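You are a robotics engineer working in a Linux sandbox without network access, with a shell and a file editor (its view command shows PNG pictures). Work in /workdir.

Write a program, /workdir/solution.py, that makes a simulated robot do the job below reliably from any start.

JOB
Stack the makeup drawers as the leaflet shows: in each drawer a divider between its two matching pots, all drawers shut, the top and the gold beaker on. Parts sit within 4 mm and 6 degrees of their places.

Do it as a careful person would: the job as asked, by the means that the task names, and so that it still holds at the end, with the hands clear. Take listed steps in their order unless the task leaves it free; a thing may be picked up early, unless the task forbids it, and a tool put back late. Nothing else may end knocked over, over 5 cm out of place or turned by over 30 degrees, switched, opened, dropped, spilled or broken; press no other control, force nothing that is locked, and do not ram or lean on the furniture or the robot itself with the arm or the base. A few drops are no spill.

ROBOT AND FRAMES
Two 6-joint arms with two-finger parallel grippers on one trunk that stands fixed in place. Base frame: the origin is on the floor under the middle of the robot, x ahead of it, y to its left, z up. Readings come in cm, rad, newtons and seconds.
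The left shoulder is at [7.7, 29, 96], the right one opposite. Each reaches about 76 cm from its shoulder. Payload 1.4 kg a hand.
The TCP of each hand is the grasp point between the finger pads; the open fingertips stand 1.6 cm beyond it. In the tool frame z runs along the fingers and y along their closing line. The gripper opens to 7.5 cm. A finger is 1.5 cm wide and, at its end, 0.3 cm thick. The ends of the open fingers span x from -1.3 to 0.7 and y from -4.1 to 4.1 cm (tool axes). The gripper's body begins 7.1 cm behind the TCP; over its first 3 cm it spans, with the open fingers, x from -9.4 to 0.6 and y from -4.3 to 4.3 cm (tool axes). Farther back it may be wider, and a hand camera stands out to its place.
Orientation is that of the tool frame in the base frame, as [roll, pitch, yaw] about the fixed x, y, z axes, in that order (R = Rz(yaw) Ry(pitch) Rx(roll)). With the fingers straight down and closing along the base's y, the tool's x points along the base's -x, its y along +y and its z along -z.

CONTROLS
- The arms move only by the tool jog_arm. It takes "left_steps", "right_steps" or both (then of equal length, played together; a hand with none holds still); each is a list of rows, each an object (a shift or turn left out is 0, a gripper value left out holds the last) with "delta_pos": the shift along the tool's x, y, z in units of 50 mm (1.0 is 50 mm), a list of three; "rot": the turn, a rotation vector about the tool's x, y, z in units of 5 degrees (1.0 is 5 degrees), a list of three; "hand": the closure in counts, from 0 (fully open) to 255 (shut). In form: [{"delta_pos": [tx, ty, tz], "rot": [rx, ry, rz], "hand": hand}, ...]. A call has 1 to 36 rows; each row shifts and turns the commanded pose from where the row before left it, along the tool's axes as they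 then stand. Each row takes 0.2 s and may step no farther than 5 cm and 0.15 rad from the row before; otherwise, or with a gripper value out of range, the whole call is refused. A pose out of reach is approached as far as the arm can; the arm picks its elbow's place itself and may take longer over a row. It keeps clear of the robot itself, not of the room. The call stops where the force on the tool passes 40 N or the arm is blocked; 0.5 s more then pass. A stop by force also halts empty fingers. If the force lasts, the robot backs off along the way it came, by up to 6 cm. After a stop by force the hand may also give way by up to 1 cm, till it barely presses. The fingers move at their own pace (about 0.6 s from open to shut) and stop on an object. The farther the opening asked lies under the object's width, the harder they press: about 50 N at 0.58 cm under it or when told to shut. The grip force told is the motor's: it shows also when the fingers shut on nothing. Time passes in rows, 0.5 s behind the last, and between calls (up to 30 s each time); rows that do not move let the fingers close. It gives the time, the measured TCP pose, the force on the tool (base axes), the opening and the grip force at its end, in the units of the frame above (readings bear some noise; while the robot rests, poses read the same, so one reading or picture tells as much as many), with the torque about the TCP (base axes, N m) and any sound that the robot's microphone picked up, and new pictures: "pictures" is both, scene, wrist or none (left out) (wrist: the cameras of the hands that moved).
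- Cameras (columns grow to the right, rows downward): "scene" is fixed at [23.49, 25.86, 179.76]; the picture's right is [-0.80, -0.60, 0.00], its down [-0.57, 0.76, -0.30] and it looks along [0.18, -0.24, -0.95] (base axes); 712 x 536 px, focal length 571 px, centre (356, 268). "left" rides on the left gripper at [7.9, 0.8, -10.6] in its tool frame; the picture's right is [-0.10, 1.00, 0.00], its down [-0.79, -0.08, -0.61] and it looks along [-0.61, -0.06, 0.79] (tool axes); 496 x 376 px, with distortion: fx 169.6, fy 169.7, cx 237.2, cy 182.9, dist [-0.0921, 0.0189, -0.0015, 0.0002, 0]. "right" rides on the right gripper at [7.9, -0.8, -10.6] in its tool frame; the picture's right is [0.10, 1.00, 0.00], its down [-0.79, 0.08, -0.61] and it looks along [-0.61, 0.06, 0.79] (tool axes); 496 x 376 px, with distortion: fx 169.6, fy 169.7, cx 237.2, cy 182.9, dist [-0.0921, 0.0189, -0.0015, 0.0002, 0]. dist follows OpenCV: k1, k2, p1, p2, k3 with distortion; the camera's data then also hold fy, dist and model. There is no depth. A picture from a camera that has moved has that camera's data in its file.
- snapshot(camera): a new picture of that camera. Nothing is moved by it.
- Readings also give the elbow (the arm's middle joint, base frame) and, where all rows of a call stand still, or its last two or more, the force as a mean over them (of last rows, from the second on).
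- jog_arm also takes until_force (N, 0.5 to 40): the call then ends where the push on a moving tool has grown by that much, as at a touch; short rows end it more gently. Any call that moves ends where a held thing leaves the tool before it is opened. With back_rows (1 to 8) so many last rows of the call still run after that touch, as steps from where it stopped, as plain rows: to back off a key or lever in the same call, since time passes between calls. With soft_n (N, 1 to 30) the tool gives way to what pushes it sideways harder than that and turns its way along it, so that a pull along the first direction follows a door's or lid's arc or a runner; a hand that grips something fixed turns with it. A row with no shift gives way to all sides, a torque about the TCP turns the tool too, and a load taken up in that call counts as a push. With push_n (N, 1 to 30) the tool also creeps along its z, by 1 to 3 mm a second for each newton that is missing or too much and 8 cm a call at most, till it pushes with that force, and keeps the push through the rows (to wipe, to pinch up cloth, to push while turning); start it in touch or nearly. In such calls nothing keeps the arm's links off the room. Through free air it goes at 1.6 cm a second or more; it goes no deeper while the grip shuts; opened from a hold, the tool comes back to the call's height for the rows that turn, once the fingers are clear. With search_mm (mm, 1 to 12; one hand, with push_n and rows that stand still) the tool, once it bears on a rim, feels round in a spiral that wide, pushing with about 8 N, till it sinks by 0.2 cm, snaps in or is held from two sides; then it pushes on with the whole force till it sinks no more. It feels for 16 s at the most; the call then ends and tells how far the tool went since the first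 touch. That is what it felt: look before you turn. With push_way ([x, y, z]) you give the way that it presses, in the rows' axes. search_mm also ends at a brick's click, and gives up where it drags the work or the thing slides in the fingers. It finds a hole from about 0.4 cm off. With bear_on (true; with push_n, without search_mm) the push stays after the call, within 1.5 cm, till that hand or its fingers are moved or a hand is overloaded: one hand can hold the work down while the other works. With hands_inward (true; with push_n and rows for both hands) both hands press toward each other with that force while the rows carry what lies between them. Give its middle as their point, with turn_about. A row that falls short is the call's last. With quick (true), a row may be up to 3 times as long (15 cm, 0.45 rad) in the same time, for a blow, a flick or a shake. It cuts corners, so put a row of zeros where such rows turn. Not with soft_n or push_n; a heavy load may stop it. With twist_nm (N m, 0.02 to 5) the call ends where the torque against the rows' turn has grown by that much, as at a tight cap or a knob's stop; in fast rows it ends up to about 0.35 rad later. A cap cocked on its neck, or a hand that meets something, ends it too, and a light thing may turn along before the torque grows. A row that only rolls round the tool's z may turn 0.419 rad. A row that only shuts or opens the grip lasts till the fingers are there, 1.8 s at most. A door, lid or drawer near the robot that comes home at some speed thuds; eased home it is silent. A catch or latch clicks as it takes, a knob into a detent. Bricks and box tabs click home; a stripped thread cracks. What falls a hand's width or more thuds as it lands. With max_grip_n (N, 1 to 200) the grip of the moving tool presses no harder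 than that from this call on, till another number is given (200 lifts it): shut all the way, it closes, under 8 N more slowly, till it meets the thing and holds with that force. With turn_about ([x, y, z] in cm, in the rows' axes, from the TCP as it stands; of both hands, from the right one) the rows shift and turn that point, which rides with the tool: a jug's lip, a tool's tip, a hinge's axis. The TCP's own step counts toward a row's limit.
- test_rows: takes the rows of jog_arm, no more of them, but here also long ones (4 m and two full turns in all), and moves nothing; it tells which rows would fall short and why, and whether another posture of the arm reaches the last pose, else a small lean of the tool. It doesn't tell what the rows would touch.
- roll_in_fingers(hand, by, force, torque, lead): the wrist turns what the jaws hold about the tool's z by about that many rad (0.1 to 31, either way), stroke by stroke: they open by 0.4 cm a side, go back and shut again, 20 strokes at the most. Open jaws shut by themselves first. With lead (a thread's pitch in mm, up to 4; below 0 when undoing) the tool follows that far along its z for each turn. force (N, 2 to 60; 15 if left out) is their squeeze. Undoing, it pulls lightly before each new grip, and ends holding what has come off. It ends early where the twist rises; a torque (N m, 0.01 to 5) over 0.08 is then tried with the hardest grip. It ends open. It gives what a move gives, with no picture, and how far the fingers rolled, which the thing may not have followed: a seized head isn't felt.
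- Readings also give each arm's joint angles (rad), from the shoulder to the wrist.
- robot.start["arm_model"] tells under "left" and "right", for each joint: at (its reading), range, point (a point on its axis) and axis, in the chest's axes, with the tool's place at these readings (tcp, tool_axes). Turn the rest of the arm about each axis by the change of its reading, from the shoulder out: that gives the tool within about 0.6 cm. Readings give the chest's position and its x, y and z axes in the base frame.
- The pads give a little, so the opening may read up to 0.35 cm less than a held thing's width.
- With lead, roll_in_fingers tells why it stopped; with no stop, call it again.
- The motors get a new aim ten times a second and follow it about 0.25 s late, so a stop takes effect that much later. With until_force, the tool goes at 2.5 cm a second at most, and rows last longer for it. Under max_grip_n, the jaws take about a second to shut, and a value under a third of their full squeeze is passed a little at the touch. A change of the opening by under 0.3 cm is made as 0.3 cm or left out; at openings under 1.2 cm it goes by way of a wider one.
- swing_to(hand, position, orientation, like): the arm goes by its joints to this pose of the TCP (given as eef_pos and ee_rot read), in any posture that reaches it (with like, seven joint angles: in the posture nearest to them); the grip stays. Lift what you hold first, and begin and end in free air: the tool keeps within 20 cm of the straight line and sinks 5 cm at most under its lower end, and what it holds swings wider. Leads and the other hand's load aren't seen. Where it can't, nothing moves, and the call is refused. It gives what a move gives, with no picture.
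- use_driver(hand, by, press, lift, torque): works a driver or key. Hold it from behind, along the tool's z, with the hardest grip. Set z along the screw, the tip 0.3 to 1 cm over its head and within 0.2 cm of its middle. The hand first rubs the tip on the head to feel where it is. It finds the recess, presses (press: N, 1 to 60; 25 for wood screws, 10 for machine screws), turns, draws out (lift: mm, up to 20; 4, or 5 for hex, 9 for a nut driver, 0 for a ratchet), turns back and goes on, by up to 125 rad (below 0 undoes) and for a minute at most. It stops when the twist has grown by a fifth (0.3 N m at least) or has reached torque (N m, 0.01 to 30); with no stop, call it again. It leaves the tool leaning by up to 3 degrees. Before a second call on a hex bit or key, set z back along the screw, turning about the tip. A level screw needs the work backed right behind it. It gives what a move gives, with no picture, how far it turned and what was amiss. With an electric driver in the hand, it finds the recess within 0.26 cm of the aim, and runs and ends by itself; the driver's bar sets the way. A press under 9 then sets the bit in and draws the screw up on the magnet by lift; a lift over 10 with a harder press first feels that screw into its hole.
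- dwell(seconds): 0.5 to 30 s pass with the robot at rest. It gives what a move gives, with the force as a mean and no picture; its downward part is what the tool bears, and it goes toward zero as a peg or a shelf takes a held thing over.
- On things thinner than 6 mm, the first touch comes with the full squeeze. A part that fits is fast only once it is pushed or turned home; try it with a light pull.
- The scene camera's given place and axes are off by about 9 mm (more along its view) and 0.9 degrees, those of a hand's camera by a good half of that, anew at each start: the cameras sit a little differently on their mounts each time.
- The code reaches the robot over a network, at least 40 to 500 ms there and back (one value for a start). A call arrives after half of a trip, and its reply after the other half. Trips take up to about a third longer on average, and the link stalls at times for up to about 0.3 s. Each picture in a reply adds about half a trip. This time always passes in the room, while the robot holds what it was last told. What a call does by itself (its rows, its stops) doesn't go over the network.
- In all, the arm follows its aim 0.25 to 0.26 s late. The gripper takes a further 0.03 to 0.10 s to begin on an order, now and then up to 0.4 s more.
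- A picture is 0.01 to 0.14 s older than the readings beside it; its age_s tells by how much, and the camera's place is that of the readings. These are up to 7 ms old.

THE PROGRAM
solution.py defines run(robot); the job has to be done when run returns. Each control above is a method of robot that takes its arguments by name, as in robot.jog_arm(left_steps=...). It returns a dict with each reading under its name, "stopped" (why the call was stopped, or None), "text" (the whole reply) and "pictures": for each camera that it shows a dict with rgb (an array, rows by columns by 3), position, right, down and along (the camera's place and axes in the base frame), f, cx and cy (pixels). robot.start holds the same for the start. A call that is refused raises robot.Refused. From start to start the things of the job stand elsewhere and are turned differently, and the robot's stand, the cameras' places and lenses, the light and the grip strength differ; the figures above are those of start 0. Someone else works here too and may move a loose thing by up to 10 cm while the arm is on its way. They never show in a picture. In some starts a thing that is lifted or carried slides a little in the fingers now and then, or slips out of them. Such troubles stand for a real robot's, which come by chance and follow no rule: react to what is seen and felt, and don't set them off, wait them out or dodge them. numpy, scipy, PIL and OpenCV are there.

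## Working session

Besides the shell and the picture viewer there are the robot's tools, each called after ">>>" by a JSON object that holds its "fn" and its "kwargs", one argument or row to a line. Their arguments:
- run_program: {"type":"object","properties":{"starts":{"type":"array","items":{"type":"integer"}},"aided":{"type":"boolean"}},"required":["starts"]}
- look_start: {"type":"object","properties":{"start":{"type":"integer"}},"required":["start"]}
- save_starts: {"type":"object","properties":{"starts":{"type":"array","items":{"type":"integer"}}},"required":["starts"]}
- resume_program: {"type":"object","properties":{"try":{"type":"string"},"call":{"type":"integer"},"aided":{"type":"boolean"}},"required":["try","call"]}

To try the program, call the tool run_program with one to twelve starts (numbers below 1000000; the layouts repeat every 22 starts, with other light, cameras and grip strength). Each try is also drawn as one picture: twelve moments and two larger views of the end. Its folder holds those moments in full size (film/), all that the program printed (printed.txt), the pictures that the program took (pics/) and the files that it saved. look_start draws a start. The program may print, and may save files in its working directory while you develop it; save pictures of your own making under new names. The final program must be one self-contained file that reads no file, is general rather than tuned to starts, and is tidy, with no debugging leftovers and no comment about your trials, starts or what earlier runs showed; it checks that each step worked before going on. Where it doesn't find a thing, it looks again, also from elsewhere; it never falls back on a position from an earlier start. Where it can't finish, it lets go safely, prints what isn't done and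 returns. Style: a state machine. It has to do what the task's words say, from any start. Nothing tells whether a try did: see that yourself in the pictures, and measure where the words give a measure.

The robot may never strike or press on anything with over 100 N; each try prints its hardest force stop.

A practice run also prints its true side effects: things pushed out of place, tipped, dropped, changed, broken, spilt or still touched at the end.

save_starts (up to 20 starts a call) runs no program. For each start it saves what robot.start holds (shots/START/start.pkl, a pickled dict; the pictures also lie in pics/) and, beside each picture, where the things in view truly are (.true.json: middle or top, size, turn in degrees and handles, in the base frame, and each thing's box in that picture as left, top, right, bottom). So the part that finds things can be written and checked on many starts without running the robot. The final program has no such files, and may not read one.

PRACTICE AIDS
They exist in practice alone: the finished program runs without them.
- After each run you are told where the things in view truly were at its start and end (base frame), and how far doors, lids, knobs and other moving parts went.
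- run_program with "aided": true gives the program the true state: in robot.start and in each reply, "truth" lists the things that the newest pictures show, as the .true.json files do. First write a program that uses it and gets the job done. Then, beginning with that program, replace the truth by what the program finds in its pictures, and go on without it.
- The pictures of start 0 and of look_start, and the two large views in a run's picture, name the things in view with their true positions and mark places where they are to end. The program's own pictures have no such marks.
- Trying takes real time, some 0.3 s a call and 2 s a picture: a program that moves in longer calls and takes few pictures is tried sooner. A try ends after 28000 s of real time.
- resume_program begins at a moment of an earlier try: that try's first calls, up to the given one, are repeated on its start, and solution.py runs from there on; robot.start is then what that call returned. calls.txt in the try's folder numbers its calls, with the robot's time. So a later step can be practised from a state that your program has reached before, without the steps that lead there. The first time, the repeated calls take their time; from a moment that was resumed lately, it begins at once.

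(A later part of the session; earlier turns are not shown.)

```bash
cd /workdir && cat src/d_world.py
```

```text
# ---------------------------------------------------------------------------------- what is where

DRAWER_COLOURS = ('yellow', 'blue', 'pink')
TABLE_GRID = np.stack(np.meshgrid(np.arange(12, 80, 0.5), np.arange(-66, 66, 0.5), MAT_TOP), -1).reshape(-1, 3)
SLIDE = spread((0.05, 0.01, 0.05), np.array([0.1, 0.6, 0.1]))
GOOD_MATCH = 0.22
SURE_MATCH = 0.3
CLEAR_MATCH = 0.42
NEAR = 36
KNOB_AND_SIDES = np.array([patch(np.r_[-0.25, 0, 0.25] + x, (-5.2, -5, -4.8), 1.65) for x in (0, -1.3, 1.3)])
MODEL_ERROR = np.diag(spread(0.015, 0.1) ** 2)


class Part:
    """A part of the job. Its pose is kept relative to its holder: an arm, the tower's base or the room."""

    def __init__(self, kind, colour, estimate):
        self.kind, self.colour, self.shape, self.estimate = kind, colour, SHAPES[kind], estimate
        self.name = f'{colour} {kind}'
        self.patches = [(colour if name == 'own' else name, points) for name, points in self.shape.patches.items()]
        self.slot = estimate.add(np.zeros(6))
        self.holder = self.rest = None
        self.facing = self.merit = 0.0
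        self.seated, self.mirages = False, []

    @property
    def found(self):
        return self.rest is not None

    @property
    def loose(self):
        return not self.holder and not self.seated

    @property
    def doubtful(self):
        """Whether it is loose, and no near picture shows it clearly."""
        return self.loose and self.merit < CLEAR_MATCH

    @property
    def relative(self):
        return self.rest @ from_twist(self.estimate.mean[self.slot])

    @property
    def pose(self):
        return self.locate()[0]

    def locate(self):
        T, jacobian = self.holder.locate() if self.holder else (np.eye(4), np.zeros((6, len(self.estimate.mean))))
        T = T @ self.relative
        jacobian[:, self.slot] = adjoint(T)
        return T, jacobian

    def put(self, T, sd, holder=None):
        self.holder, self.rest = holder, inverse(holder.locate()[0]) @ T if holder else T
        self.estimate.reset(self.slot, sd)

    def forget(self):
        self.holder, self.rest, self.merit = None, None, 0.0

    def doubt(self, sd, frame=np.eye(4)):
        """Allows for an unseen move, with standard deviations in a frame on the part."""
        self.estimate.fade(self.slot, 1, adjoint(frame) @ np.diag(np.square(sd)) @ adjoint(frame).T)

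    def relabel(self, angle):
        """Turns the part's own axes about its upright."""
        self.rest = self.rest @ pose(spin(Z, angle))
        self.estimate.remap(self.slot, adjoint(pose(spin(Z, -angle))))

    def turn_round(self):
        self.facing *= -1
        self.relabel(np.pi)


class World:
    """The parts, and how pictures improve what is known of them and of the cameras."""

    def __init__(self, robot):
        self.robot, self.estimate = robot, Filter()
        self.arms = [Arm(robot, side, self.estimate) for side in ('left', 'right')]
        self.scene_slot = self.estimate.add(spread((0.9, 0.9, 1.5), 0.9))
        self.scene_told = View(robot.start['pictures']['scene']).told
        self.mat_rays = None
        kinds = [('base', 'wood'), ('top', 'wood'), ('frame', 'wood'), ('frame', 'wood')]
        kinds += [('drawer', colour) for colour in DRAWER_COLOURS] + [('beaker', 'gold')]
        kinds += [('pot', colour) for colour in DRAWER_COLOURS * 2] + [('rack', 'black')] + [('divider', 'white')] * 3
        self.parts = [Part(kind, colour, self.estimate) for kind, colour in kinds]
        self.base, self.rack = self.parts[0], self.parts[-4]

    def known(self):
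        return [part for part in self.parts if part.found]

    def scene_camera(self):
        T = self.scene_told @ from_twist(self.estimate.mean[self.scene_slot])
        return T, self.estimate.jacobian(self.scene_slot, adjoint(T))

    # The mat

    def find_mat(self, view):
        green = cv2.morphologyEx(view.colour_mask('green'), cv2.MORPH_OPEN, np.ones((5, 5)))
        table = np.zeros_like(green)
        table[view.cells(view.project(carry(inverse(view.told), TABLE_GRID)))] = 1
        green &= cv2.dilate(table, np.ones((9, 9)))
        _, labels, stats, _ = cv2.connectedComponentsWithStats(green)
        pieces = [i for i in range(1, len(stats)) if stats[i, 4] > 0.05 * stats[1:, 4].max()]
        if pieces:
            self.mat_rays = view.rays(cv2.convexHull(cv2.findNonZero(np.isin(labels, pieces).astype(np.uint8))))

    def on_mat(self, shape, T, margin):
        """Whether the whole foot of a shape stands on the mat, for one pose or for each of many."""
        eye = self.scene_camera()[0]
        rays = self.mat_rays @ eye[:3, :3].T
        rim = eye[:2, 3] + rays[:, :2] * (MAT_TOP - eye[2, 3]) / rays[:, 2:]
        middle, size, angle = cv2.minAreaRect(rim.astype(np.float32))
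        mat = pose(spin(Z, angle * DEG), (*middle, 0))
        return (np.abs(carry(inverse(mat) @ T, shape.foot)[..., :2]) < np.array(size) / 2 - margin).all((-1, -2))

    def mat_points(self):
        points = TABLE_GRID.reshape(264, -1, 3)[::10, ::10].reshape(-1, 3)
        return points[self.on_mat(SHAPES['pot'], pose(place=points), -6)]

    def lay(self, part, T, sd, turn_sd):
        """Notes a part as standing near T: level if it is all on the mat, else perhaps over the mat's edge."""
        level = self.on_mat(part.shape, T, 0.3)
        racked = part.kind == 'divider' and self.rack.found and length((T - self.rack.pose)[:2, 3]) < 5.5
        foot = MAT_TOP + 0.4 * racked - 0.3 * (not level)
        height, tilt = (0.04, 0.25) if level else (0.3, 4)
        part.put(pose(spin(Z, yaw_of(T)), (*T[:2, 3], foot)), spread((sd, sd, height), np.r_[tilt, tilt, turn_sd]))

    # Following parts by their edges

    def in_sight(self, view, eye, part, T, points=None):
        """Which of a part's points, by default those on its edges, a camera can see if the part stands at T."""
        shape, viewpoint = part.shape, (inverse(T) @ eye)[:3, 3]
        points, seen = (shape.points, shape.edges_from(viewpoint)) if points is None else (points, True)
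        seen = seen & view.shows(carry(inverse(eye) @ T, points)) & ~shape.hides(points, viewpoint, -0.02)
        for other in self.known():
            if other is not part and seen.any():
                back = inverse(other.pose)
                if length((back @ T)[:3, 3]) < 24:
                    seen[seen] = ~other.shape.hides(carry(back @ T, points[seen]), (back @ eye)[:3, 3], 0.03)
        return seen

    def colour_share(self, view, eye, part, T):
        """How far the part shows the colours that it should have. Its own colour counts the most."""
        result = 1.0
        for (colour, points), least in zip(part.patches, (0.25, 0.75)):
            rays = (inverse(T) @ eye)[:3, 3] - points
            points = points[self.in_sight(view, eye, part, T, points + 0.05 * Z) & (rays[:, 2] > 0.3 * length(rays))]
            if len(points) > 2:
                share = view.has_colour(colour, carry(inverse(eye) @ T, points)).mean()
                result *= min(1, least + 1.5 * (1 - least) * share)
        return result

    def relation(self, camera, part):
        """The part's pose in the camera's frame, with the Jacobian and covariance of its twist."""
        (eye, eye_jacobian), (T, jacobian) = camera(), part.locate()
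        jacobian = adjoint(inverse(T)) @ (jacobian - eye_jacobian)
        return inverse(eye) @ T, jacobian, self.estimate.spread_of(jacobian) + MODEL_ERROR

    def fit(self, view, eye, part, T, cov, glimpse=False):
        """Looks for the part near the pose T. Returns its twist from there, the covariance and a merit.

        Returns None if too little of it is in sight. A glimpse counts on request, if it matches well.
        """
        shape, relative = part.shape, inverse(eye) @ T
        fewest = FEWEST_POINTS if glimpse else shape.fewest
        seen = self.in_sight(view, eye, part, T)
        if seen.sum() < fewest:
            return None
        twist = view.seek(relative, shape.points[seen], shape.directions[seen], cov)
        if length(twist) > 0.2:
            seen = self.in_sight(view, eye, part, T @ from_twist(twist))
        if seen.sum() < fewest:
            return None
        points, directions = shape.points[seen], shape.directions[seen]
        twist, after = view.refine(relative, points, directions, cov, twist)
        relative = relative @ from_twist(twist)
        points, directions = carry(relative, points), directions @ relative[:3, :3].T
        merit = view.edge_score(points, view.edge_bins(points, directions), EDGE_BLURS[-1])
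        merit *= self.colour_share(view, eye, part, eye @ relative)
        return (twist, after, merit) if seen.sum() >= shape.fewest or merit > SURE_MATCH else None

    def knob_evidence(self, view, eye, part, T):
        """From -1 to 1, how clearly a drawer at T shows a brass knob that stands out. 0 if that place is hidden."""
        if not self.in_sight(view, eye, part, T, np.vstack(KNOB_AND_SIDES[1:]) - 0.3 * Z).all():
            return 0
        points = carry(inverse(eye) @ T, KNOB_AND_SIDES)
        colours = np.log(view.image[view.cells(view.project(points))].mean(1) + 12)
        colours -= 0.7 * colours.mean(1, keepdims=True)
        contrast = length(colours[1:] - colours[0]).min()
        return np.clip((contrast - 0.13) / 0.1, -1, float(view.has_colour('brass', points[0]).any()))

    def front_evidence(self, view, eye, part, T, merit):
        """How much a picture speaks for the part standing at T, and not the other way round."""
        reverse = T @ pose(spin(Z, np.pi))
        if part.kind == 'drawer':
            knobs = self.knob_evidence(view, eye, part, T) - self.knob_evidence(view, eye, part, reverse)
            return 0.2 * knobs * (merit > SURE_MATCH)
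        result = self.fit(view, eye, part, reverse, np.diag(spread(0.1, 1) ** 2))
        return merit - result[2] if result and max(merit, result[2]) > SURE_MATCH else 0

    def follow(self, view, camera, part):
        """Improves the estimates by one part in one picture. Returns how well it matched, None if not in sight."""
        _, jacobian, cov = self.relation(camera, part)
        result = self.fit(view, camera()[0], part, part.pose, cov, glimpse=True)
        if result is None:
            return None
        twist, after, merit = result
        if part.shape.turns == 1 and part.loose and part.facing < 0.5:
            part.facing += self.front_evidence(view, camera()[0], part, part.pose @ from_twist(twist), merit)
            if part.facing < -0.05:
                part.turn_round()
                return self.follow(view, camera, part)
        if merit > GOOD_MATCH:
            self.estimate.absorb(jacobian, cov, twist, after)
        part.merit = max(merit, part.merit - 0.1) if merit > GOOD_MATCH else merit
        return merit

    def align(self, view, camera):
        """Roughly corrects a camera's pose by all standing parts at once."""
        eye = camera()[0]
        sight = [(part, self.in_sight(view, eye, part, part.pose)) for part in self.known()
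                 if not isinstance(part.holder, Arm) and length(part.pose[:3, 3] - eye[:3, 3]) < 48]
        if sum(seen.sum() for _, seen in sight) < 100:
            return
        anchor = max(sight, key=lambda pair: pair[1].sum())[0]
        relative, jacobian, cov = self.relation(camera, anchor)
        if np.trace(cov[:3, :3]) < 0.45 ** 2:
            return
        moves = [(inverse(anchor.pose) @ part.pose, part.shape, seen) for part, seen in sight]
        points = np.vstack([carry(T, shape.points[seen]) for T, shape, seen in moves])
        directions = np.vstack([shape.directions[seen] @ T[:3, :3].T for T, shape, seen in moves])
        twist = view.seek(relative, points, directions, cov)
        after = np.linalg.inv(np.linalg.inv(cov) + np.diag(spread(0.25, 0.8) ** -2))
        self.estimate.absorb(jacobian, cov, twist, after)

    def hand_view(self, arm, reply):
        """The picture of an arm's camera, with the gripper left out."""
        view = View(reply['pictures'][arm.side])
        to_eye = inverse(arm.camera()[0]) @ arm.tool
        for piece in (FINGER[:2], FINGER[1:]):
            for finger in fingers(piece.reshape(-1, 3), arm.opening):
                view.cover(carry(to_eye, finger))
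        view.cover(carry(to_eye, np.array([(x, y, z) for x, y in oblong(3.2, 6.2, (-2.2, 0)) for z in (-5.4, -16)])))
        return view

    def find_fingers(self, arm, reply):
        """Measures where the camera sits on the gripper by the outline of the open fingers."""
        view = View(reply['pictures'][arm.side])
        share = np.linspace(0.03, 0.97, 14)[:, None, None]
        starts, ends = FINGER[[0, 0, 1, 1], [1, 3, 1, 3]], FINGER[[1, 1, 2, 2], [1, 3, 1, 3]]
        points = fingers((starts + (ends - starts) * share).reshape(-1, 3), arm.opening).reshape(-1, 3)
        directions = fingers(np.tile(ends - starts, (len(share), 1)), 0).reshape(-1, 3)
        directions /= length(directions)[:, None]
        (eye, eye_jacobian), (tool, jacobian) = arm.camera(), arm.locate()
        jacobian = adjoint(inverse(tool)) @ (jacobian - eye_jacobian)
        cov, relative = self.estimate.spread_of(jacobian) + np.diag(spread(0.04, 0.01) ** 2), inverse(eye) @ tool
        twist, after = view.refine(relative, points, directions, cov, view.seek(relative, points, directions, cov))
        self.estimate.absorb(jacobian, cov, twist, after)

    def observe(self, view, camera):
        """Follows all parts that a picture shows, the nearest first. Returns how well each matched."""
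        self.align(view, camera)
        eye = camera()[0][:3, 3]
        near = sorted(self.known(), key=lambda part: length(part.pose[:3, 3] - eye) - part.shape.size[0])
        merits = {part: self.follow(view, camera, part) for part in near if length(part.pose[:3, 3] - eye) < NEAR}
        self.drop_doubles()
        return merits

    def drop_doubles(self):
        """Forgets the less certain of two loose parts that are thought to be in one place."""
        loose = sorted((part for part in self.known() if part.loose), key=lambda part: part.merit)
        for weak, strong in itertools.combinations(loose, 2):
            if weak.found and weak.colour == strong.colour and length((weak.pose - strong.pose)[:3, 3]) < 3:
                weak.forget()

    def look(self, arm, reply):
        """Takes in the picture that came with a move. Returns it, and how well each part matched."""
        view, held = self.hand_view(arm, reply), arm.held
        if held:
            held.doubt(SLIDE, inverse(held.relative))
        merits = self.observe(view, arm.camera)
        if held and (merits[held] or 0) < SURE_MATCH:
            held.doubt(10 * SLIDE, inverse(held.relative))
            merits[held] = self.follow(view, arm.camera, held)
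        return view, merits

    # Finding parts anywhere on the table

    def free_places(self, view, eye, part):
        """The places on the table that show the part's colour and are not taken by another part."""
        tops = carry(inverse(eye), TABLE_GRID + part.shape.patches['own'][0, 2] * Z)
        coloured = (view.shows(tops) & view.has_colour(part.colour, tops)).reshape(264, -1).astype(np.float32)
        near = cv2.blur(coloured, (5, 5)).ravel() > (0.12 if part.kind == 'divider' else 0.4)
        places = TABLE_GRID[near & (length(tops) < 0.22 * view.focal[0] + 15)]
        # Black and white are too common around the mat to be looked for there.
        places = places[self.on_mat(SHAPES['pot'], pose(place=places), 0 if part.colour in ('black', 'white') else -16)]
        far = length(places - eye[:3, 3]) > NEAR
        free = ~far | (length(places[:, None] - np.reshape(part.mirages, (-1, 3))) > 3).all(1)
        for other in self.known():
            if other is part or isinstance(other.holder, Arm) or {other.kind, part.kind} == {'rack', 'divider'}:
                continue
            beside = (np.abs(carry(inverse(other.pose), places)[:, :2]) > other.shape.size[:2] + 0.8).any(1)
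            # Parts of one colour look alike from afar, so a near picture may take one for another.
            free &= beside | ~far & (other.doubtful and other.colour == part.colour and other.kind != part.kind)
        return places[free]

    def free_slots(self, part):
        slots = [self.rack.pose @ shift(x, 0, 0.4) for x in RACK_SLOTS if self.rack.found and part.kind == 'divider']
        others = [other for other in self.known() if other.kind == 'divider' and other is not part]
        return [T for T in slots if all(length((other.pose - T)[:3, 3]) > 1.5 for other in others)]

    def guesses(self, view, eye, part):
        """The few poses on the table at which the picture looks most like the part."""
        shape, to_eye, places = part.shape, inverse(eye), self.free_places(view, eye, part)
        yaws = np.arange(0, 360 / shape.turns, 360 if shape.turns == ROUND else 7.5) * DEG
        poses = pose(spin(Z, yaws)[:, None], places).reshape(-1, 4, 4)
        shares = [view.has_colour(colour, carry(to_eye @ poses, points)).mean(-1) for colour, points in part.patches]
        order = np.argsort(-sum(shares))
        order = order[shares[0][order] > 0.5][:8000]
        poses, share = poses[order], sum(shares)[order]
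        upper = np.flatnonzero(shape.points[:, 2] >= shape.patches['own'][0, 2] - 0.01)
        upper = upper[::len(upper) // 70 + 1]
        points = carry(to_eye @ poses, shape.points[upper])
        bins = view.edge_bins(points, shape.directions[upper] @ np.swapaxes((to_eye @ poses)[:, :3, :3], 1, 2))
        poses = poses[np.argsort(-view.edge_score(points, bins, 2.5) - 0.4 * share)]
        best = []
        while len(poses) and len(best) < 8:
            best.append(poses[0])
            poses = poses[(length(poses[:, :3, 3] - poses[0, :3, 3]) > 2) | (poses[:, :3, 0] @ poses[0, :3, 0] < 0.8)]
        return best

    def best_match(self, view, eye, part, guesses):
        results = [(0, None)]
        for T in guesses:
            tilt = 1 if self.on_mat(part.shape, T, 0.3) else 4
            result = self.fit(view, eye, part, T, np.diag(spread((0.35, 0.35, 0.6), np.r_[tilt, tilt, 4]) ** 2))
            if result:
                results.append((result[2], T @ from_twist(result[0])))
        return max(results, key=lambda result: result[0])

    def search(self, view, camera, part, anywhere=False):
        """Searches a picture for a part. Notes it where it matches better than where it was thought to be.

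        Dividers are looked for in the rack, and anywhere else only on request.
        """
        eye, least = camera()[0], max(CLEAR_MATCH, part.merit + 0.05) if part.found else SURE_MATCH
        if part is self.rack and not any(other.kind == 'divider' for other in self.known()):
            part.shape = SHAPES['rack']
        guesses = self.free_slots(part) if part.kind == 'divider' else self.guesses(view, eye, part)
        merit, T = self.best_match(view, eye, part, guesses)
        if merit < least and part.kind == 'divider' and anywhere:
            least = max(least, CLEAR_MATCH)
            merit, T = self.best_match(view, eye, part, self.guesses(view, eye, part))
        if part is self.rack:
            part.shape = SHAPES['bare rack']
        seen = merit >= least and self.in_sight(view, eye, part, T)
        if np.sum(seen) < FEWEST_POINTS:
            return False
        self.lay(part, T, 2.5, 10)
        relative, jacobian, cov = self.relation(camera, part)
        self.estimate.absorb(jacobian, cov, *view.refine(relative, part.shape.points[seen], part.shape.directions[seen],
                                                         cov, to_twist(inverse(part.pose) @ T)))
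        # What was seen only from afar still has to be seen from near.
        part.merit = min(merit, 0.36 if length(T[:3, 3] - eye[:3, 3]) > NEAR else 1)
        part.facing = 0.5 * self.front_evidence(view, eye, part, T, merit) if part.shape.turns == 1 else 0.0
        if part.facing < 0:
            part.turn_round()
        self.drop_doubles()
        return part.found
```

```bash
cd /workdir && cat src/f_job.py
```

```text
# ---------------------------------------------------------------------------------- the job

MOST_SETBACKS = 12
MOST_MISSES = 5
GLANCES = ((-6, 0, 2), (-3, 0, 6), (-3, 8, 3), (-3, -8, 3), (8, 0, 4))
MOST_LOOKS = 16


def misplacement(part, place):
    """How far the corners of a part's foot are beside their places, and how high above them."""
    offsets = carry(inverse(place) @ part.pose, part.shape.foot) - part.shape.foot
    beside = offsets.mean(0, keepdims=True) if part.shape.turns == ROUND else offsets
    return length(beside[:, :2]).max(), offsets[:, 2]


class Job:
    """The state machine. Each state is a method that returns the next one."""

    def __init__(self, robot):
        self.robot, self.world, self.steps = robot, World(robot), leaflet()
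        self.planner = Planner(self.world, self.steps)
        self.step = self.plan = self.way = self.busy = self.empty_sag = None
        self.setbacks = self.misses = 0
        self.giving_up = False

    def run(self, state):
        while state:
            try:
                state = state()
            except (Stopped, self.robot.Refused):
                state = self.recover

    # Moves that end with a look

    def watch(self, arm, goals, **options):
        reply = arm.follow(goals, look=True, **options)
        if arm.held and not self.gripping():
            raise Stopped('the hand is empty')
        return self.world.look(arm, reply)

    def travel(self, arm, goal, **options):
        if self.busy not in (None, arm):
            self.park(self.busy)
        self.busy = arm
        return self.watch(arm, self.planner.path(arm, goal), learn=0.7, **options)

    def adjust(self, arm, goal, step=1.0, **options):
        if length(to_twist(inverse(arm.tool) @ goal) / spread(12, 35)) > 1:
            raise Stopped('too far for a straight move')
        return self.watch(arm, line(arm.tool, goal, step, 0.05 * step), **options)

    def rise(self, arm, height, **options):
        """Lifts the tool by this height, or by as much of it as the arm can reach."""
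        goals = raised(arm.tool, np.linspace(0, height, 11))
        return self.adjust(arm, goals[max(np.sum(arm.angles_for(goals)[1] > 0) - 1, 0)], step=0.5, **options)

    def gripping(self):
        return max(self.plan.width - 0.45, 0.1) < self.plan.arm.opening < self.plan.width + 0.3

    def park(self, arm, **options):
        side = np.sign(arm.linkage.foot[1])
        goal = facing_down((20, 37 * side, 96), 25 * side, 12)
        reply = arm.follow(self.planner.path(arm, goal, 4), learn=0.7, **options)
        self.busy = None
        return reply

    # Searching

    def search_scene(self):
        if self.busy:
            self.park(self.busy)
        view = View(self.robot.snapshot(camera='scene')['pictures']['scene'])
        if self.world.mat_rays is None:
            self.world.find_mat(view)
        for part in self.world.parts:
            if not part.found:
                self.world.search(view, self.world.scene_camera, part)

    def search_in(self, arm, view, wanted=()):
        for part in self.world.parts:
            if part.doubtful:
                self.world.search(view, arm.camera, part, anywhere=part in wanted)

    def search_table(self, wanted, fewest_looks=0):
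        """Looks at the wanted parts from near, and at more and more of the mat while any of them is missing."""
        self.search_scene()
        unseen, visited, looks = self.world.mat_points(), [], dict.fromkeys(wanted, 0)
        while len(visited) < MOST_LOOKS:
            unclear = [part for part in wanted if part.doubtful and looks[part] < 2]
            suspects, thorough = [part for part in unclear if part.found], len(visited) >= fewest_looks
            points = np.vstack([part.pose[:3, 3] + 2 * Z for part in suspects] + [unseen])
            lookout = self.planner.lookout(points, np.r_[[1] * len(suspects), [0.04] * len(unseen)], visited)
            if not lookout or thorough and not unclear:
                return
            arm, tool, shown = lookout
            view, _ = self.travel(arm, tool, opening=FULL_OPENING)
            self.search_in(arm, view, wanted if thorough else ())
            unseen, visited = unseen[~shown[len(suspects):]], visited + [tool[:3, 3]]
            for part in itertools.compress(suspects, shown):
                looks[part] += 1
                if looks[part] == 2 and part.found and part.merit < SURE_MATCH:
                    part.mirages.append(part.pose[:3, 3])
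                    part.forget()
            if not all(part.found for part in suspects):
                looks.update({part: 0 for part in suspects if not part.found})
                self.search_scene()

    def sight_part(self, move, goal, **options):
        """Moves, and finds the planned part anew. Tells whether it is where it was thought to be."""
        arm, part = self.plan.arm, self.plan.part
        expected, part.merit = part.pose, 0.0
        view, _ = move(arm, goal, **options)
        self.search_in(arm, view, [part])
        if part.merit < GOOD_MATCH:
            return False
        angle, like = yaw_of(inverse(part.pose) @ expected), 2 * np.pi / part.shape.turns
        part.relabel(angle if part.shape.turns == ROUND else like * round(angle / like))
        return length(to_twist(inverse(expected) @ part.pose) / spread(1.5, 10)) < 1

    def tower_seen(self, merits):
        return any((merits.get(step.part) or 0) > SURE_MATCH for step in self.steps if step.done)

    # Where the part is to go

    @property
    def onto_mat(self):
        return self.plan.spot is not None or not self.step.support

    def target(self):
        return self.planner.goal(self.step) if self.plan.spot is None else self.plan.spot

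    def tool_for(self, offset):
        """The tool pose that holds the part at an offset from its target."""
        return self.target() @ offset @ inverse(self.plan.part.relative)

    def hovering(self):
        return self.tool_for(raised(self.step.landing, self.step.hover))

    def misplacement(self, offset=np.eye(4)):
        return misplacement(self.plan.part, self.target() @ offset)

    def steer(self, offset, tolerance):
        """Brings the part to an offset from its target by sight."""
        for attempt in range(5):
            self.adjust(self.plan.arm, self.tool_for(offset), step=0.5)
            beside, heights = self.misplacement(offset)
            if beside < tolerance + 0.02 * attempt and np.abs(heights).max() < 0.35:
                break

    def sink(self, offsets, circle, pace):
        """Lowers the part through offsets from its target, circling a little so that it finds its way in."""
        way = [raised(offsets[0], (inverse(self.target()) @ self.plan.part.pose - offsets[0])[2, 3])]
        for offset in offsets:
            way += line(way[-1], offset, pace, pace / 4)
        rows = np.arange(len(way))
        radii, angles = circle * np.minimum(np.minimum(rows, rows[::-1]) / 2, 1), rows * np.pi / 3 + self.misses
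        twists = radii[:, None] * np.c_[np.cos(angles), np.sin(angles), np.zeros((len(rows), 3)), np.sin(0.6 * angles)]
        twists *= (1, 0.3 if self.step.kind == 'divider' else 1, 0, 0, 0, 0.06)
        self.watch(self.plan.arm, self.tool_for(np.array(way) @ from_twist(twists))[1:], learn=0)
        return self.misplacement()[1].max()

    # States

    def survey(self):
        for arm in self.world.arms:
            self.world.find_fingers(arm, self.robot.start)
            self.world.find_fingers(arm, self.park(arm, opening=FULL_OPENING, look=True))
        self.search_table(self.world.parts, fewest_looks=8)
        return self.next_step if self.world.base.found and self.planner.choose_site() else self.give_up

    def next_step(self):
        self.step = next((step for step in self.steps if not step.done), None)
        self.setbacks = 0
        if not self.step:
            return self.finish
        if self.step.kind in ('frame', 'top'):
            drawer = [step for step in self.steps if step.done and step.kind == 'drawer'][-1]
            if misplacement(drawer.part, self.planner.goal(drawer))[0] > drawer.leeway:
                self.step, drawer.part.seated = drawer, False
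        return self.choose_grip

    def candidates(self):
        spare = [part for part in self.world.parts if part.name == self.step.name and not part.seated]
        return [self.step.part] if self.step.part else spare

    def choose_grip(self):
        if self.setbacks > MOST_SETBACKS:
            return self.give_up
        if not self.step.support and self.setbacks and self.world.base.found:
            self.planner.choose_site()
        parts = [part for part in self.candidates() if part.found]
        self.plan = self.planner.transfer(self.step, parts) if parts else None
        if not self.plan:
            return self.find_again
        self.plan.part.relabel(self.plan.relabel)
        self.plan.origin = self.plan.part.pose
        return self.approach

    def find_again(self):
        self.setbacks += 3
        for part in self.candidates():
            part.forget()
        self.search_table(self.candidates())
        return self.choose_grip

    def approach(self):
        arm, part, grip = self.plan.arm, self.plan.part, self.plan.grip
        part.doubt(spread((0.3, 0.3, 0), np.array([0, 0, 2])))
        there = self.sight_part(self.travel, raised(part.pose @ grip, PICK_LIFT),
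                                opening=self.planner.opening(part, self.plan.width))
        for attempt in range(4):
            if not there:
                self.setbacks += 0.5
                return self.choose_grip if part.merit > GOOD_MATCH else self.find_again
            above = raised(part.pose @ grip, 3.4)
            if attempt and length(to_twist(inverse(above) @ arm.tool) / spread((0.3, 0.25, 0.6), 2.5)) < 1:
                break
            there = self.sight_part(self.adjust, above)
        return self.grasp if there else self.recover

    def grasp(self):
        arm, part, grip = self.plan.arm, self.plan.part, self.plan.grip
        for _ in range(3):
            self.adjust(arm, part.pose @ grip, step=0.6, learn=0.15)
            error = to_twist(inverse(arm.tool) @ part.pose @ grip)
            if length(error / spread(1.5, 15)) > 1:
                return self.recover
            if length(error / spread((0.3, 0.2, 0.3), 2.5)) < 1:
                break
        else:
            return self.recover
        arm.grip(0, max_grip_n=self.plan.squeeze)
        if not self.gripping():
            arm.grip(self.planner.opening(part, self.plan.width))
            self.rise(arm, 4)
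            return self.find_again
        # The pads centre the part between them, and leave its place along them as it is.
        error = to_twist(inverse(arm.tool) @ part.pose @ grip)
        part.put(arm.tool @ from_twist(error * (1, 0, 1, 0, 1, 0)) @ inverse(grip), np.zeros(6), arm)
        part.doubt(spread((0.1, 0.07, 0.1), 1), grip)
        arm.held, self.step.part, self.empty_sag, self.misses = part, part, arm.sag, 0
        beside, heights = self.misplacement()
        if self.step.kind == 'drawer' and not self.onto_mat and beside < 4 and heights.max() < self.step.headroom:
            return self.slide_shut
        return self.lift

    def lift(self):
        arm = self.plan.arm
        height = arm.tool[2, 3] + 3.5
        for _ in range(2):
            if arm.tool[2, 3] < height - 1.2:
                self.rise(arm, height - arm.tool[2, 3], learn=0.85)
        return self.bring

    def bring(self):
        arm = self.plan.arm
        if self.onto_mat:
            self.travel(arm, self.tool_for(shift(z=2)))
            return self.stand_on_mat
        if not self.planner.can_seat(arm, self.step):
            return self.set_aside
        self.world.base.doubt(spread((0.1, 0.1, 0), np.array([0, 0, 0.5])))
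        self.step.support.part.doubt(spread((0.02, 0.06, 0), np.array([0, 0, 0.2])))
        _, merits = self.travel(arm, self.hovering())
        return self.line_up if self.tower_seen(merits) else self.find_tower

    def set_aside(self):
        """Takes the load to a free spot on the mat, where it can be gripped anew."""
        self.setbacks += 2
        self.plan.spot = self.planner.spot_for_load(self.plan.arm, self.plan.origin)
        return self.let_go if self.plan.spot is None else self.bring

    def find_tower(self):
        """Looks past the load from other places, given toward the camera's side, across and up."""
        arm, base = self.plan.arm, self.world.base
        self.setbacks += 1
        for glance in GLANCES:
            goal = self.hovering()
            goal[:3, 3] += spin(Z, yaw_of(goal)) @ glance
            if arm.angles_for(goal)[1] < 0.02:
                continue
            view, merits = self.travel(arm, goal)
            if not self.tower_seen(merits):
                base.doubt(spread((0.7, 0.7, 0), np.array([0, 0, 4])))
                merits = self.world.observe(view, arm.camera)
            if self.tower_seen(merits):
                self.travel(arm, self.hovering())
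                return self.line_up
            base.merit = 0.0
            if self.world.search(view, arm.camera, base) and self.setbacks <= MOST_SETBACKS:
                return self.bring
        return self.set_aside

    def stand_on_mat(self):
        self.adjust(self.plan.arm, self.tool_for(shift(z=0.9)), step=0.5)
        self.sink([shift(z=-0.6)], 0, 0.15)
        return self.release

    def line_up(self):
        arm = self.plan.arm
        self.way = max(self.step.ways_in(self.misses), key=lambda way: arm.angles_for(self.tool_for(way))[1].min())
        if self.planner.can_seat(arm, self.step):
            self.steer(self.way[0], 0.12)
        if self.planner.can_seat(arm, self.step):
            return self.enter
        self.rise(arm, 2)
        return self.set_aside

    def enter(self):
        circle = 0 if self.step.kind in ('drawer', 'pot') else 0.1 + 0.025 * self.misses
        reached = self.sink(self.way[1:], circle, 0.09)
        return self.seat if reached < max(self.way[-1][2, 3] + 0.65, self.step.headroom) else self.back_out

    def seat(self):
        step = self.step
        if step.kind == 'pot':
            self.steer(shift(z=0.4), 0.08)
            self.sink([shift(z=-0.05)], 0, 0.1)
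        for press in (0.3, 0.8, 1.5):
            if self.misplacement()[1].max() < step.headroom / 2:
                break
            self.sink([raised(step.landing, -press)], 0.08 * press, 0.25)
        if self.misplacement()[1].max() > step.headroom:
            return self.back_out
        return self.slide_shut if step.kind == 'drawer' else self.release

    def slide_shut(self):
        for press in (0.15, 0.35):
            self.adjust(self.plan.arm, self.tool_for(shift(0, press, -0.05)), step=0.15, learn=0)
            if (inverse(self.target()) @ self.plan.part.pose)[1, 3] > -0.1:
                break
        return self.release

    def back_out(self):
        self.misses += 1
        self.rise(self.plan.arm, self.step.mouth + 1.0 - self.misplacement()[1].min(), learn=0)
        return self.line_up if self.misses < MOST_MISSES else self.set_aside

    def release(self):
        arm, part = self.plan.arm, self.plan.part
        resting = part.pose
        arm.held, arm.sag = None, self.empty_sag
        part.put(resting, spread(0.12, 1.2), None if self.onto_mat else self.world.base)
        arm.grip(self.plan.width + 1.1)
        part.merit = 0.0
        self.rise(arm, 4, learn=0.7)
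        return self.finish if self.giving_up else self.check

    def check(self):
        step, part = self.step, self.plan.part
        if part.merit < SURE_MATCH:
            part.doubt(spread(0.5, 4))
            self.rise(self.plan.arm, 2)
        if part.merit < GOOD_MATCH:
            return self.find_again
        beside, heights = self.misplacement()
        if self.plan.spot is not None or step.support and (beside > step.leeway or heights.max() > step.headroom):
            self.setbacks += 1
            return self.choose_grip
        if step.support:
            part.put(self.target(), spread((0.05, 0.05, 0.02), np.array([0.1, 0.1, 0.3])), self.world.base)
        part.seated = True
        return self.next_step

    def recover(self):
        """Backs off after a stop or a failed grip, and goes on from what the hand still holds."""
        arm = self.busy
        self.setbacks += 1
        if arm and arm.held and not self.gripping():
            return self.find_dropped
        if self.setbacks > MOST_SETBACKS + 4:
            return self.let_go if arm and arm.held else self.report
        if arm:
            self.rise(arm, 4, learn=0)
        if self.giving_up or self.setbacks > MOST_SETBACKS:
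            return self.give_up
        if not (arm and arm.held):
            if self.plan:
                self.planner.failed_picks[self.plan.arm].append(self.plan.origin @ self.plan.grip)
            return self.choose_grip if self.step else self.survey
        if self.onto_mat and self.misplacement()[0] < 6:
            self.planner.blocked_spots.append((arm.held.shape, self.target()))
            return self.set_aside
        return self.bring

    def find_dropped(self):
        arm, part = self.plan.arm, self.plan.part
        arm.held, arm.sag = None, self.empty_sag
        part.forget()
        view, _ = self.rise(arm, 5, opening=self.plan.width + 1.1)
        if not self.onto_mat:
            merit, T = self.world.best_match(view, arm.camera()[0], part, [self.target()])
            if merit > SURE_MATCH:
                part.put(T, spread(0.12, 1.2), self.world.base)
                return self.check
        self.search_in(arm, view, [part])
        return self.choose_grip

    def give_up(self):
        self.giving_up = True
        return self.set_aside if self.busy and self.busy.held else self.finish

    def let_go(self):
        """The last resort: lowers the load until it is borne, and opens the hand."""
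        arm, self.giving_up = self.plan.arm, True
        part, arm.held = arm.held, None
        try:
            arm.play(line(arm.aim, raised(arm.aim, MAT_TOP - 1 - part.pose[2, 3]), 0.5), until_force=6)
        except Stopped:
            pass
        part.forget()
        arm.grip(self.plan.width + 1.1)
        self.rise(arm, 5)
        return self.finish

    def finish(self):
        if self.busy:
            self.park(self.busy)
        return self.report

    def report(self):
        undone = [str(step) for step in self.steps if not step.done]
        if undone:
            print('Not done:', undone[0])


def run(robot):
    job = Job(robot)
    job.run(job.survey)
```

```bash
cd /workdir && cat src/e_plan.py
```

```text
# ---------------------------------------------------------------------------------- planning

def on_the_mat(xs, ys):
    """Poses on the mat (places x yaws)."""
    places = np.array(list(itertools.product(xs, ys, [MAT_TOP])))
    return pose(spin(Z, np.arange(0, 360, 15) * DEG), places[:, None])


def facing_down(place, yaw, tilt):
    """A tool pose with the fingers down, tilted away from the camera's side and turned, both in degrees."""
    return pose(spin(Z, yaw * DEG) @ spin(Y, -tilt * DEG) @ FINGERS_DOWN, place)


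TILTS = np.array([-12, 0, 10, 19, 28, 37, 46, 55]) * DEG
WEDGE = 19 * DEG
PICK_LIFT = 5.5
SPOTS = on_the_mat(np.arange(28, 62, 2.5), np.arange(-45, 50, 2.5))
SITES = on_the_mat(np.arange(30, 56, 1.5), np.arange(-20, 22, 2))
LOOKOUTS = np.array([facing_down(place, yaw, tilt) for *place, yaw, tilt in itertools.product(
    range(26, 60, 6), range(-48, 49, 8), (91, 98), range(-50, 51, 25), (12, 30))])


class Grips:
    """Ways to hold a kind of part: tool poses in the part's frame, each with its width and a cost.

    A hold is the point of the part's top that is gripped, the side that the camera is on in degrees,
    the width and the depth of the grip, and its cost. Each is tried with the tool tilted in its plane.
    """

    def __init__(self, holds, squeeze):
        poses, widths, costs = [], [], []
        for (top, heading, width, depth, cost), tilt in itertools.product(holds, TILTS):
            rotation = spin(Z, heading * DEG - np.pi) @ spin(Y, -tilt) @ FINGERS_DOWN
            on_pad = np.array([-0.15, 0, 1.65]) - 0.6 * depth * np.array([np.sin(WEDGE), 0, np.cos(WEDGE)])
            poses.append(pose(rotation, top - 0.4 * depth * Z - rotation @ on_pad))
            widths.append(width)
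            costs.append(cost + ((tilt - 14 * DEG) / (22 * DEG)) ** 2)
        self.poses, self.widths, self.costs, self.squeeze = np.array(poses), np.array(widths), np.array(costs), squeeze


def frame_holds(top, side_cost):
    return ([((0, 3.95, top), heading, 0.6, 2.8, 0) for heading in (0, 180)]
            + [((x, 3.95, top), heading, 0.6, 2.8, 2.5) for x, heading in ((3.5, 0), (-3.5, 180))]
            + [((x, y, top), heading, 1.2, 2.8, side_cost) for x in (-6.5, 6.5)
               for y, heading in ((0.4, 90), (-0.4, -90))])


def round_holds(top, width, depth):
    return [((0, 0, top), heading, width, depth, 0.3 + 0.3 * np.sin(heading * DEG)) for heading in range(0, 360, 15)]


GRIPS = {
    'base': Grips(frame_holds(PLINTH + LEVEL, 1.5), 60),
    'frame': Grips(frame_holds(LEVEL, 0.3), 45),
    'drawer': Grips([((x, y, 3.6), heading, 0.26, 2.3, 0.7 * ((x > 0) == (heading == 0)))
                     for x in (-2.5, 2.5) for y in (-3.75, 3.75) for heading in (0, 180)]
                    + [((x, 0, 3.6), heading, 0.26, 2.3, 0.3) for x in (-5.65, 5.65) for heading in (90, -90)], 40),
    'top': Grips([((0, 0, 3.8), heading, 0.55, 1.8, 0) for heading in (90, -90)]
                 + [((0, 0, 3.8), heading, 5.9, 1.8, 7) for heading in (0, 180)], 40),
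    'divider': Grips([((0, 0, 3.1), heading, 0.4, 1.6, cost) for heading, cost in ((90, 2.5), (-90, 0))], 40),
    'pot': Grips(round_holds(2.7, 3.8, 1.6), 25),
    'beaker': Grips(round_holds(7.0, 4.3, 2.5), 20),
}


# How far a seated part may seem to be beside its place and above it.
LEEWAYS = {'drawer': (0.3, 0.7), 'divider': (0.55, 0.8), 'pot': (0.25, 0.8), 'beaker': (0.3, 0.3)}


class Step:
    """One part of the leaflet: its seat on the part below, and the height at which it first meets that part."""

    def __init__(self, kind, colour, support=None, seat=np.eye(4), mouth=0.0):
        self.kind, self.name, self.support, self.seat, self.mouth = kind, f'{colour} {kind}', support, seat, mouth
        self.in_tower = support.in_tower @ seat if support else seat
        self.landing = shift(y=-0.4 * (kind == 'drawer'))
        self.hover = mouth + (2.8 if kind in LEEWAYS else 2)
        self.leeway, self.headroom = LEEWAYS.get(kind, (0.4, 0.45))
        self.put_down_cost = 25 if kind == 'divider' else 6
        self.part = None

    def __str__(self):
        return f'{self.name} at {self.in_tower[2, 3]:.0f} cm'

    @property
    def done(self):
        return self.part is not None and self.part.seated

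    def ways_in(self, misses):
        """Lists of offsets from the seat that lead from just above the mouth to inside it."""
        if self.kind == 'drawer':
            return [self.dipping(end, 5.78, 5 * DEG, 0.1, 0) for end in (X, -X)]
        if self.kind == 'divider':
            # A held divider's length is seen poorly, so each new try starts somewhere else along it.
            return [self.dipping(Y, 3.55, 4 * DEG, 0.04, (0, -0.25, 0.2)[misses % 3])]
        return [raised(self.landing, np.array([self.mouth + 0.55, max(self.mouth - 1.3, -0.4)]))]

    def dipping(self, end, half, angle, play, aside):
        """One end dips in and slides up to the wall, which then guides the other end in."""
        tilted = pose(spin(np.cross(Z, end), angle), half * np.sin(angle) * Z)
        stages = ((tilted, aside - play - 0.14, 0.55), (tilted, aside - play - 0.14, -0.5),
                  (tilted, aside + play + 0.14, -0.5), (np.eye(4), play + 0.08, -0.7), (np.eye(4), 0, -1.3))
        return np.array([self.landing @ pose(place=along * end + (self.mouth + up) * Z) @ T for T, along, up in stages])


def leaflet():
    steps = [Step('base', 'wood')]
    frame, foot = steps[0], PLINTH
    for colour in DRAWER_COLOURS:
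        drawer = Step('drawer', colour, frame, shift(0, -0.32, foot + FRAME_FLOOR), LEVEL - FRAME_FLOOR)
        steps += [drawer, Step('divider', 'white', drawer, shift(z=DRAWER_FLOOR), 3.3)]
        steps += [Step('pot', colour, drawer, shift(x, 0, DRAWER_FLOOR), 3.3) for x in (-2.88, 2.88)]
        kind = 'top' if colour == DRAWER_COLOURS[-1] else 'frame'
        frame, foot = Step(kind, 'wood', frame, shift(z=foot + LEVEL), 0.8), 0
        steps.append(frame)
    return steps + [Step('beaker', 'gold', frame, shift(-3.3, 0, 0.6), 0.7)]


class Transfer:
    """A plan for one arm to take a part with one grip, to its seat or to a spot on the mat."""

    def __init__(self, cost, arm, part, grip, relabel, spot=None):
        grips = GRIPS[part.kind]
        self.cost, self.arm, self.part, self.relabel, self.spot = cost, arm, part, relabel, spot
        self.origin = None
        self.grip, self.width, self.squeeze = grips.poses[grip], grips.widths[grip], grips.squeeze


def overlap(points, obstacles, margin):
    """How far each set of points would have to rise to clear the obstacles, given as (shape, pose)."""
    depths = [shape.depth_in(carry(inverse(T), points), margin).max(-1) for shape, T in obstacles]
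    return np.max(depths + [MAT_TOP - points[..., 2].min(-1)], axis=0)


def cheapest(costs, count):
    """The indices of the least of the finite costs, in rising order."""
    order = np.argsort(costs, axis=None)[:min(count, np.isfinite(costs).sum())]
    return list(zip(*np.unravel_index(order, costs.shape)))


def crowding(points, obstacles):
    """The cost of what is in the way of a hand with these points."""
    obstacles = [(shape, T) for shape, T in obstacles if length(T[:2, 3] - points[0, :2]) < 26]
    if overlap(points, obstacles, HAND_GIRTH + 0.15) > 0:
        return np.inf
    return 1.5 * sum(overlap(points, obstacles, HAND_GIRTH + margin) > -0.3 for margin in (0.5, 1.0))


def gap(shape, T, other_shape, other):
    """The free room between the outline of a shape, at one or many poses, and that of another."""
    rooms = []
    for relative, own, far in ((inverse(other) @ T, other_shape, shape), (inverse(T) @ other, shape, other_shape)):
        rooms.append(np.abs(relative[..., :2, 3]) - own.size[:2] - np.abs(relative[..., :2, :2]) @ far.size[:2])
    return np.max(rooms, axis=(0, -1))


class Planner:
    """Chooses the tower's site, the arm and grip for each part, and paths over what is on the table."""

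    def __init__(self, world, steps):
        self.world, self.steps, self.site = world, steps, None
        self.blocked_spots, self.failed_picks = [], {arm: [] for arm in world.arms}
        self.seat_costs = {step: self.seat_cost(step) for step in steps}

    def seat_cost(self, step):
        """The grips' costs, infinite where the hand would meet the tower at the part's seat."""
        grips, stand = GRIPS[step.kind], shift(z=MAT_TOP)
        tower = [(SHAPES[earlier.kind], stand @ earlier.in_tower) for earlier in self.steps[:self.steps.index(step)]]
        points = np.array([carry(stand @ step.in_tower @ grip, hand_points(width + 0.9))
                           for grip, width in zip(grips.poses, grips.widths)])
        return (grips.costs + np.where(overlap(points, tower, HAND_GIRTH + 0.3) < -0.15, 0, np.inf)
                + 1.0 * (overlap(points, tower, HAND_GIRTH + 0.6) > -0.3))

    def obstacles(self, skip):
        return [(part.shape, part.pose) for part in self.world.known() if part is not skip]

    @staticmethod
    def reach_cost(arm, tools, lift):
        slack = np.minimum(arm.angles_for(tools)[1], arm.angles_for(raised(tools, lift))[1])
        return np.where(slack > 0.06, np.square(np.clip(0.3 - slack, 0, None) / 0.16), np.inf)

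    def pick_costs(self, arm, part, T, careful=True):
        """For each grip, what it costs to take the part from the pose T, and which of its like turns is best."""
        grips, angles = GRIPS[part.kind], np.arange(part.shape.turns) * 2 * np.pi / part.shape.turns
        tools = T @ pose(spin(Z, angles))[:, None] @ grips.poses
        costs = self.reach_cost(arm, tools, PICK_LIFT) + 0.15 * arm.angles_for(tools)[0][..., 5] ** 2
        if careful:
            others, worked_out = self.obstacles(part), {}
            for index in zip(*np.nonzero(np.isfinite(costs))):
                key = tuple(tools[index][:3].round(2).ravel() + 0.0)
                if key not in worked_out:
                    points = carry(tools[index], hand_points(self.opening(part, grips.widths[index[1]])))
                    clear = overlap(points, [(part.shape, T)], 0.1) <= 0
                    worked_out[key] = crowding(points, others) if clear else np.inf
                costs[index] += worked_out[key]
            for tool in self.failed_picks[arm]:
                costs += 5 * ((length((tools - tool)[..., :3, 3]) < 4) & (tools[..., :3, 0] @ tool[:3, 0] > 0.94))
        return costs.min(0), angles[costs.argmin(0)]

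    def opening(self, part, width):
        """How far the fingers open around a part: less inside the tower than on the mat."""
        return min(width + (1.1 if part.holder is self.world.base else 1.6), FULL_OPENING)

    def place_costs(self, arm, step, goals):
        costs = np.full(goals.shape[:-2] + self.seat_costs[step].shape, np.inf)
        usable = np.isfinite(self.seat_costs[step])
        tools = goals[..., None, :, :] @ GRIPS[step.kind].poses[usable]
        costs[..., usable] = self.reach_cost(arm, tools, step.hover) + self.seat_costs[step][usable]
        return costs

    def room_at(self, part, spots):
        """The room that is left around a part at each of these poses; less than none off the mat."""
        taken = self.obstacles(part) + self.blocked_spots
        if self.site is not None and part is not self.world.base:
            taken.append((SHAPES['base'], self.site))
        room = np.min([gap(part.shape, spots, shape, T) for shape, T in taken], axis=0)
        return np.where(self.world.on_mat(part.shape, spots, 0.8), room, -1)

    def rough_cost(self, steps, parts, sites):
        """The least cost of sharing out like parts among their seats, for each site of the tower."""
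        costs = {}
        for step in steps:
            places = {arm: self.place_costs(arm, step, sites @ step.in_tower) for arm in self.world.arms}
            indirect = [place.min(-1) + 1.5 * step.put_down_cost for place in places.values()]
            for part in parts:
                direct = [(place + self.pick_costs(arm, part, part.pose, not step.support)[0]).min(-1)
                          for arm, place in places.items()]
                costs[step, part] = np.min(direct + indirect, axis=0)
        return np.min([sum(costs[pair] for pair in zip(steps, order)) for order in itertools.permutations(parts)], 0)

    def choose_site(self):
        """Puts the tower where all its parts can be brought at the least cost."""
        room = self.room_at(self.world.base, SITES)
        sites, room = SITES[room > 1.2], room[room > 1.2]
        total = 0.7 * np.clip(6 - room, 0, None) ** 2 + 3 * (1 + sites[:, 1, 0])
        for name in dict.fromkeys(step.name for step in self.steps):
            hopeful = total < total.min(initial=np.inf) + 25
            total, sites = total[hopeful], sites[hopeful]
            total = total + self.rough_cost([step for step in self.steps if step.name == name],
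                                            [part for part in self.world.known() if part.name == name], sites)
        if np.isfinite(total).any():
            self.site = sites[total.argmin()]
        return self.site is not None

    def goal(self, step):
        return step.support.part.pose @ step.seat if step.support else self.site

    def transfer(self, step, parts):
        """The cheapest way to bring one of these parts to its seat, or to where it can be gripped anew."""
        places = {arm: self.place_costs(arm, step, self.goal(step)) for arm in self.world.arms}
        picks = {(arm, part): self.pick_costs(arm, part, part.pose) for arm in self.world.arms for part in parts}
        plans = []
        for (arm, part), (pick, relabels) in picks.items():
            grip = (pick + places[arm]).argmin()
            plans.append(Transfer((pick + places[arm])[grip], arm, part, grip, relabels[grip]))
        if min(plan.cost for plan in plans) > step.put_down_cost + 2:
            plans += [self.put_down(step, arm, part, *pick, places) for (arm, part), pick in picks.items()
                      if np.isfinite(pick[0]).any()]
        later = [other for other in self.steps if other.name == step.name and other is not step and not other.done]
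        rest = {part: self.rough_cost(later, [other for other in parts if other is not part], self.world.base.pose)
                for part in parts}
        best = min(plans, key=lambda plan: plan.cost + min(rest[plan.part], 99))
        return best if np.isfinite(best.cost) else None

    def put_down(self, step, arm, part, pick, relabels, places):
        """The best spot on the mat from which a second grip can take the part on."""
        grips = GRIPS[part.kind]
        spots, room = SPOTS, self.room_at(part, SPOTS)
        free = room > 1.2

        def best_grip(hand, costs):
            usable = np.argsort(costs)[:min(24, np.isfinite(costs).sum())]
            total = np.full(room.shape + costs.shape, np.inf)
            reach = self.reach_cost(hand, spots[free][:, None] @ grips.poses[usable], PICK_LIFT)
            total[(*(index[:, None] for index in np.nonzero(free)), usable)] = reach + costs[usable]
            return total.min(-1), total.argmin(-1)

        first, grip = best_grip(arm, pick + grips.costs)
        second = np.min([best_grip(hand, costs)[0] for hand, costs in places.items()], axis=0)
        second = np.tile(second.reshape(len(spots), part.shape.turns, -1).min(1), part.shape.turns)
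        way = length(spots[..., :2, 3] - part.pose[:2, 3])
        total = step.put_down_cost + first + second + 0.3 * np.clip(5 - room, 0, None) ** 2 + 0.02 * way
        best = Transfer(np.inf, arm, part, 0, 0)
        for index in cheapest(total, 200):
            if total[index] > best.cost - 1:
                break
            spot, chosen = spots[index], grip[index]
            points = carry(spot @ grips.poses[chosen], hand_points(grips.widths[chosen] + 1.1))
            cost = total[index] + crowding(points, self.obstacles(part))
            if cost < best.cost:
                cost += min((self.pick_costs(hand, part, spot)[0] + costs).min() for hand, costs in places.items())
                cost -= second[index]
            if cost < best.cost:
                best = Transfer(cost, arm, part, chosen, relabels[chosen], spot)
        return best

    def can_seat(self, arm, step):
        """Whether the arm can bring its load to the seat, the way it lies in the fingers now."""
        tool = self.goal(step) @ inverse(arm.held.relative)
        tower = [(done.part.shape, done.part.pose) for done in self.steps if done.done]
        return (min(arm.angles_for(raised(tool, np.array([0, step.hover])))[1]) > 0.02
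                and overlap(carry(tool, hand_points(arm.opening + 0.5)), tower, HAND_GIRTH) < 0.1)

    def spot_for_load(self, arm, origin):
        """A near and free spot on the mat where an arm can set down what it took from the origin."""
        spots = np.vstack([SPOTS.reshape(-1, 4, 4), [pose(spin(Z, yaw_of(origin)), (*origin[:2, 3], MAT_TOP))]])
        room, tools = self.room_at(arm.held, spots), spots @ inverse(arm.held.relative)
        cost = (self.reach_cost(arm, tools, PICK_LIFT) + np.where(room > 0.3, 10 * (room < 1.2), np.inf)
                + 0.3 * np.clip(5 - room, 0, None) ** 2 + 0.05 * length(spots[:, :2, 3] - arm.held.pose[:2, 3]))
        options, points = cheapest(cost, 300), hand_points(arm.opening + 1.1)
        for index in options:
            cost[index] += crowding(carry(tools[index], points), self.obstacles(arm.held))
        best = min(options, key=cost.__getitem__, default=None)
        return spots[best] if best and np.isfinite(cost[best]) else None

    def lookout(self, points, weights, visited):
        """The arm and the new tool pose that show these points best from near, and which of them they show."""
        costs, shown = [], []
        for arm in self.world.arms:
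            local = carry(inverse(LOOKOUTS @ arm.mount), points)
            aside, down, ahead = np.abs(local[..., 0]), local[..., 1], local[..., 2]
            past_fingers = down < ahead * np.where(aside > 0.55 * ahead, 0.3, -0.25)
            shown.append(past_fingers * (aside < 1.1 * ahead) * (down > -0.9 * ahead)
                         * np.clip((NEAR - 2 - length(local)) / 8, 0, 1))
            places = LOOKOUTS[:, :3, 3]
            been = (length(places[:, None] - np.reshape(visited, (-1, 3))) < 8).any(1)
            costs.append(0.1 * self.reach_cost(arm, LOOKOUTS, 0) + 0.004 * length(places - arm.tool[:3, 3])
                         + np.where(been | ~shown[-1].any(1), np.inf, -shown[-1] @ weights))
        for side, index in cheapest(np.array(costs), 400):
            if overlap(carry(LOOKOUTS[index], hand_points(FULL_OPENING)), self.obstacles(None), 3) < -4:
                return self.world.arms[side], LOOKOUTS[index], shown[side][index] > 0
        return None

    def path(self, arm, goal, clearance=1.8):
        """Tool poses from where an arm is to a goal, carrying its load just over all that lies between."""
        start = arm.tool
        first, last = arm.linkage.solve(start)[0], arm.linkage.solve(goal)[0]
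        count = int(max(np.abs(last - first).max() / 0.1, length(goal[:3, 3] - start[:3, 3]) / 2.2)) + 1
        ramp = np.r_[0, 0.1, 0.4, 0.9:count + 0.1, count + 0.4, count + 0.7, count + 0.8]
        shares = ramp / ramp[-1]
        tools = np.array([arm.linkage.forward(first + (last - first) * share)[0] for share in shares])
        tools[:, 2, 3] = start[2, 3] + (goal[2, 3] - start[2, 3]) * shares
        points = hand_points(arm.opening)
        if arm.held:
            points = np.vstack([points, carry(arm.held.relative, arm.held.shape.underside)])
        needed = overlap(carry(tools, points), self.obstacles(arm.held), 1.2) + clearance
        way = np.r_[0, np.cumsum(length(np.diff(carry(tools, points[::20]), axis=0)).max(-1))]
        lifts = np.clip((needed - 0.8 * np.clip(np.abs(way - way[:, None]) - 2.5, 0, None)).max(1), 0, None)
        tools = raised(tools, lifts)
        return line(start, tools[0], 1.0) + list(tools) + line(tools[-1], goal, 1.0)
```

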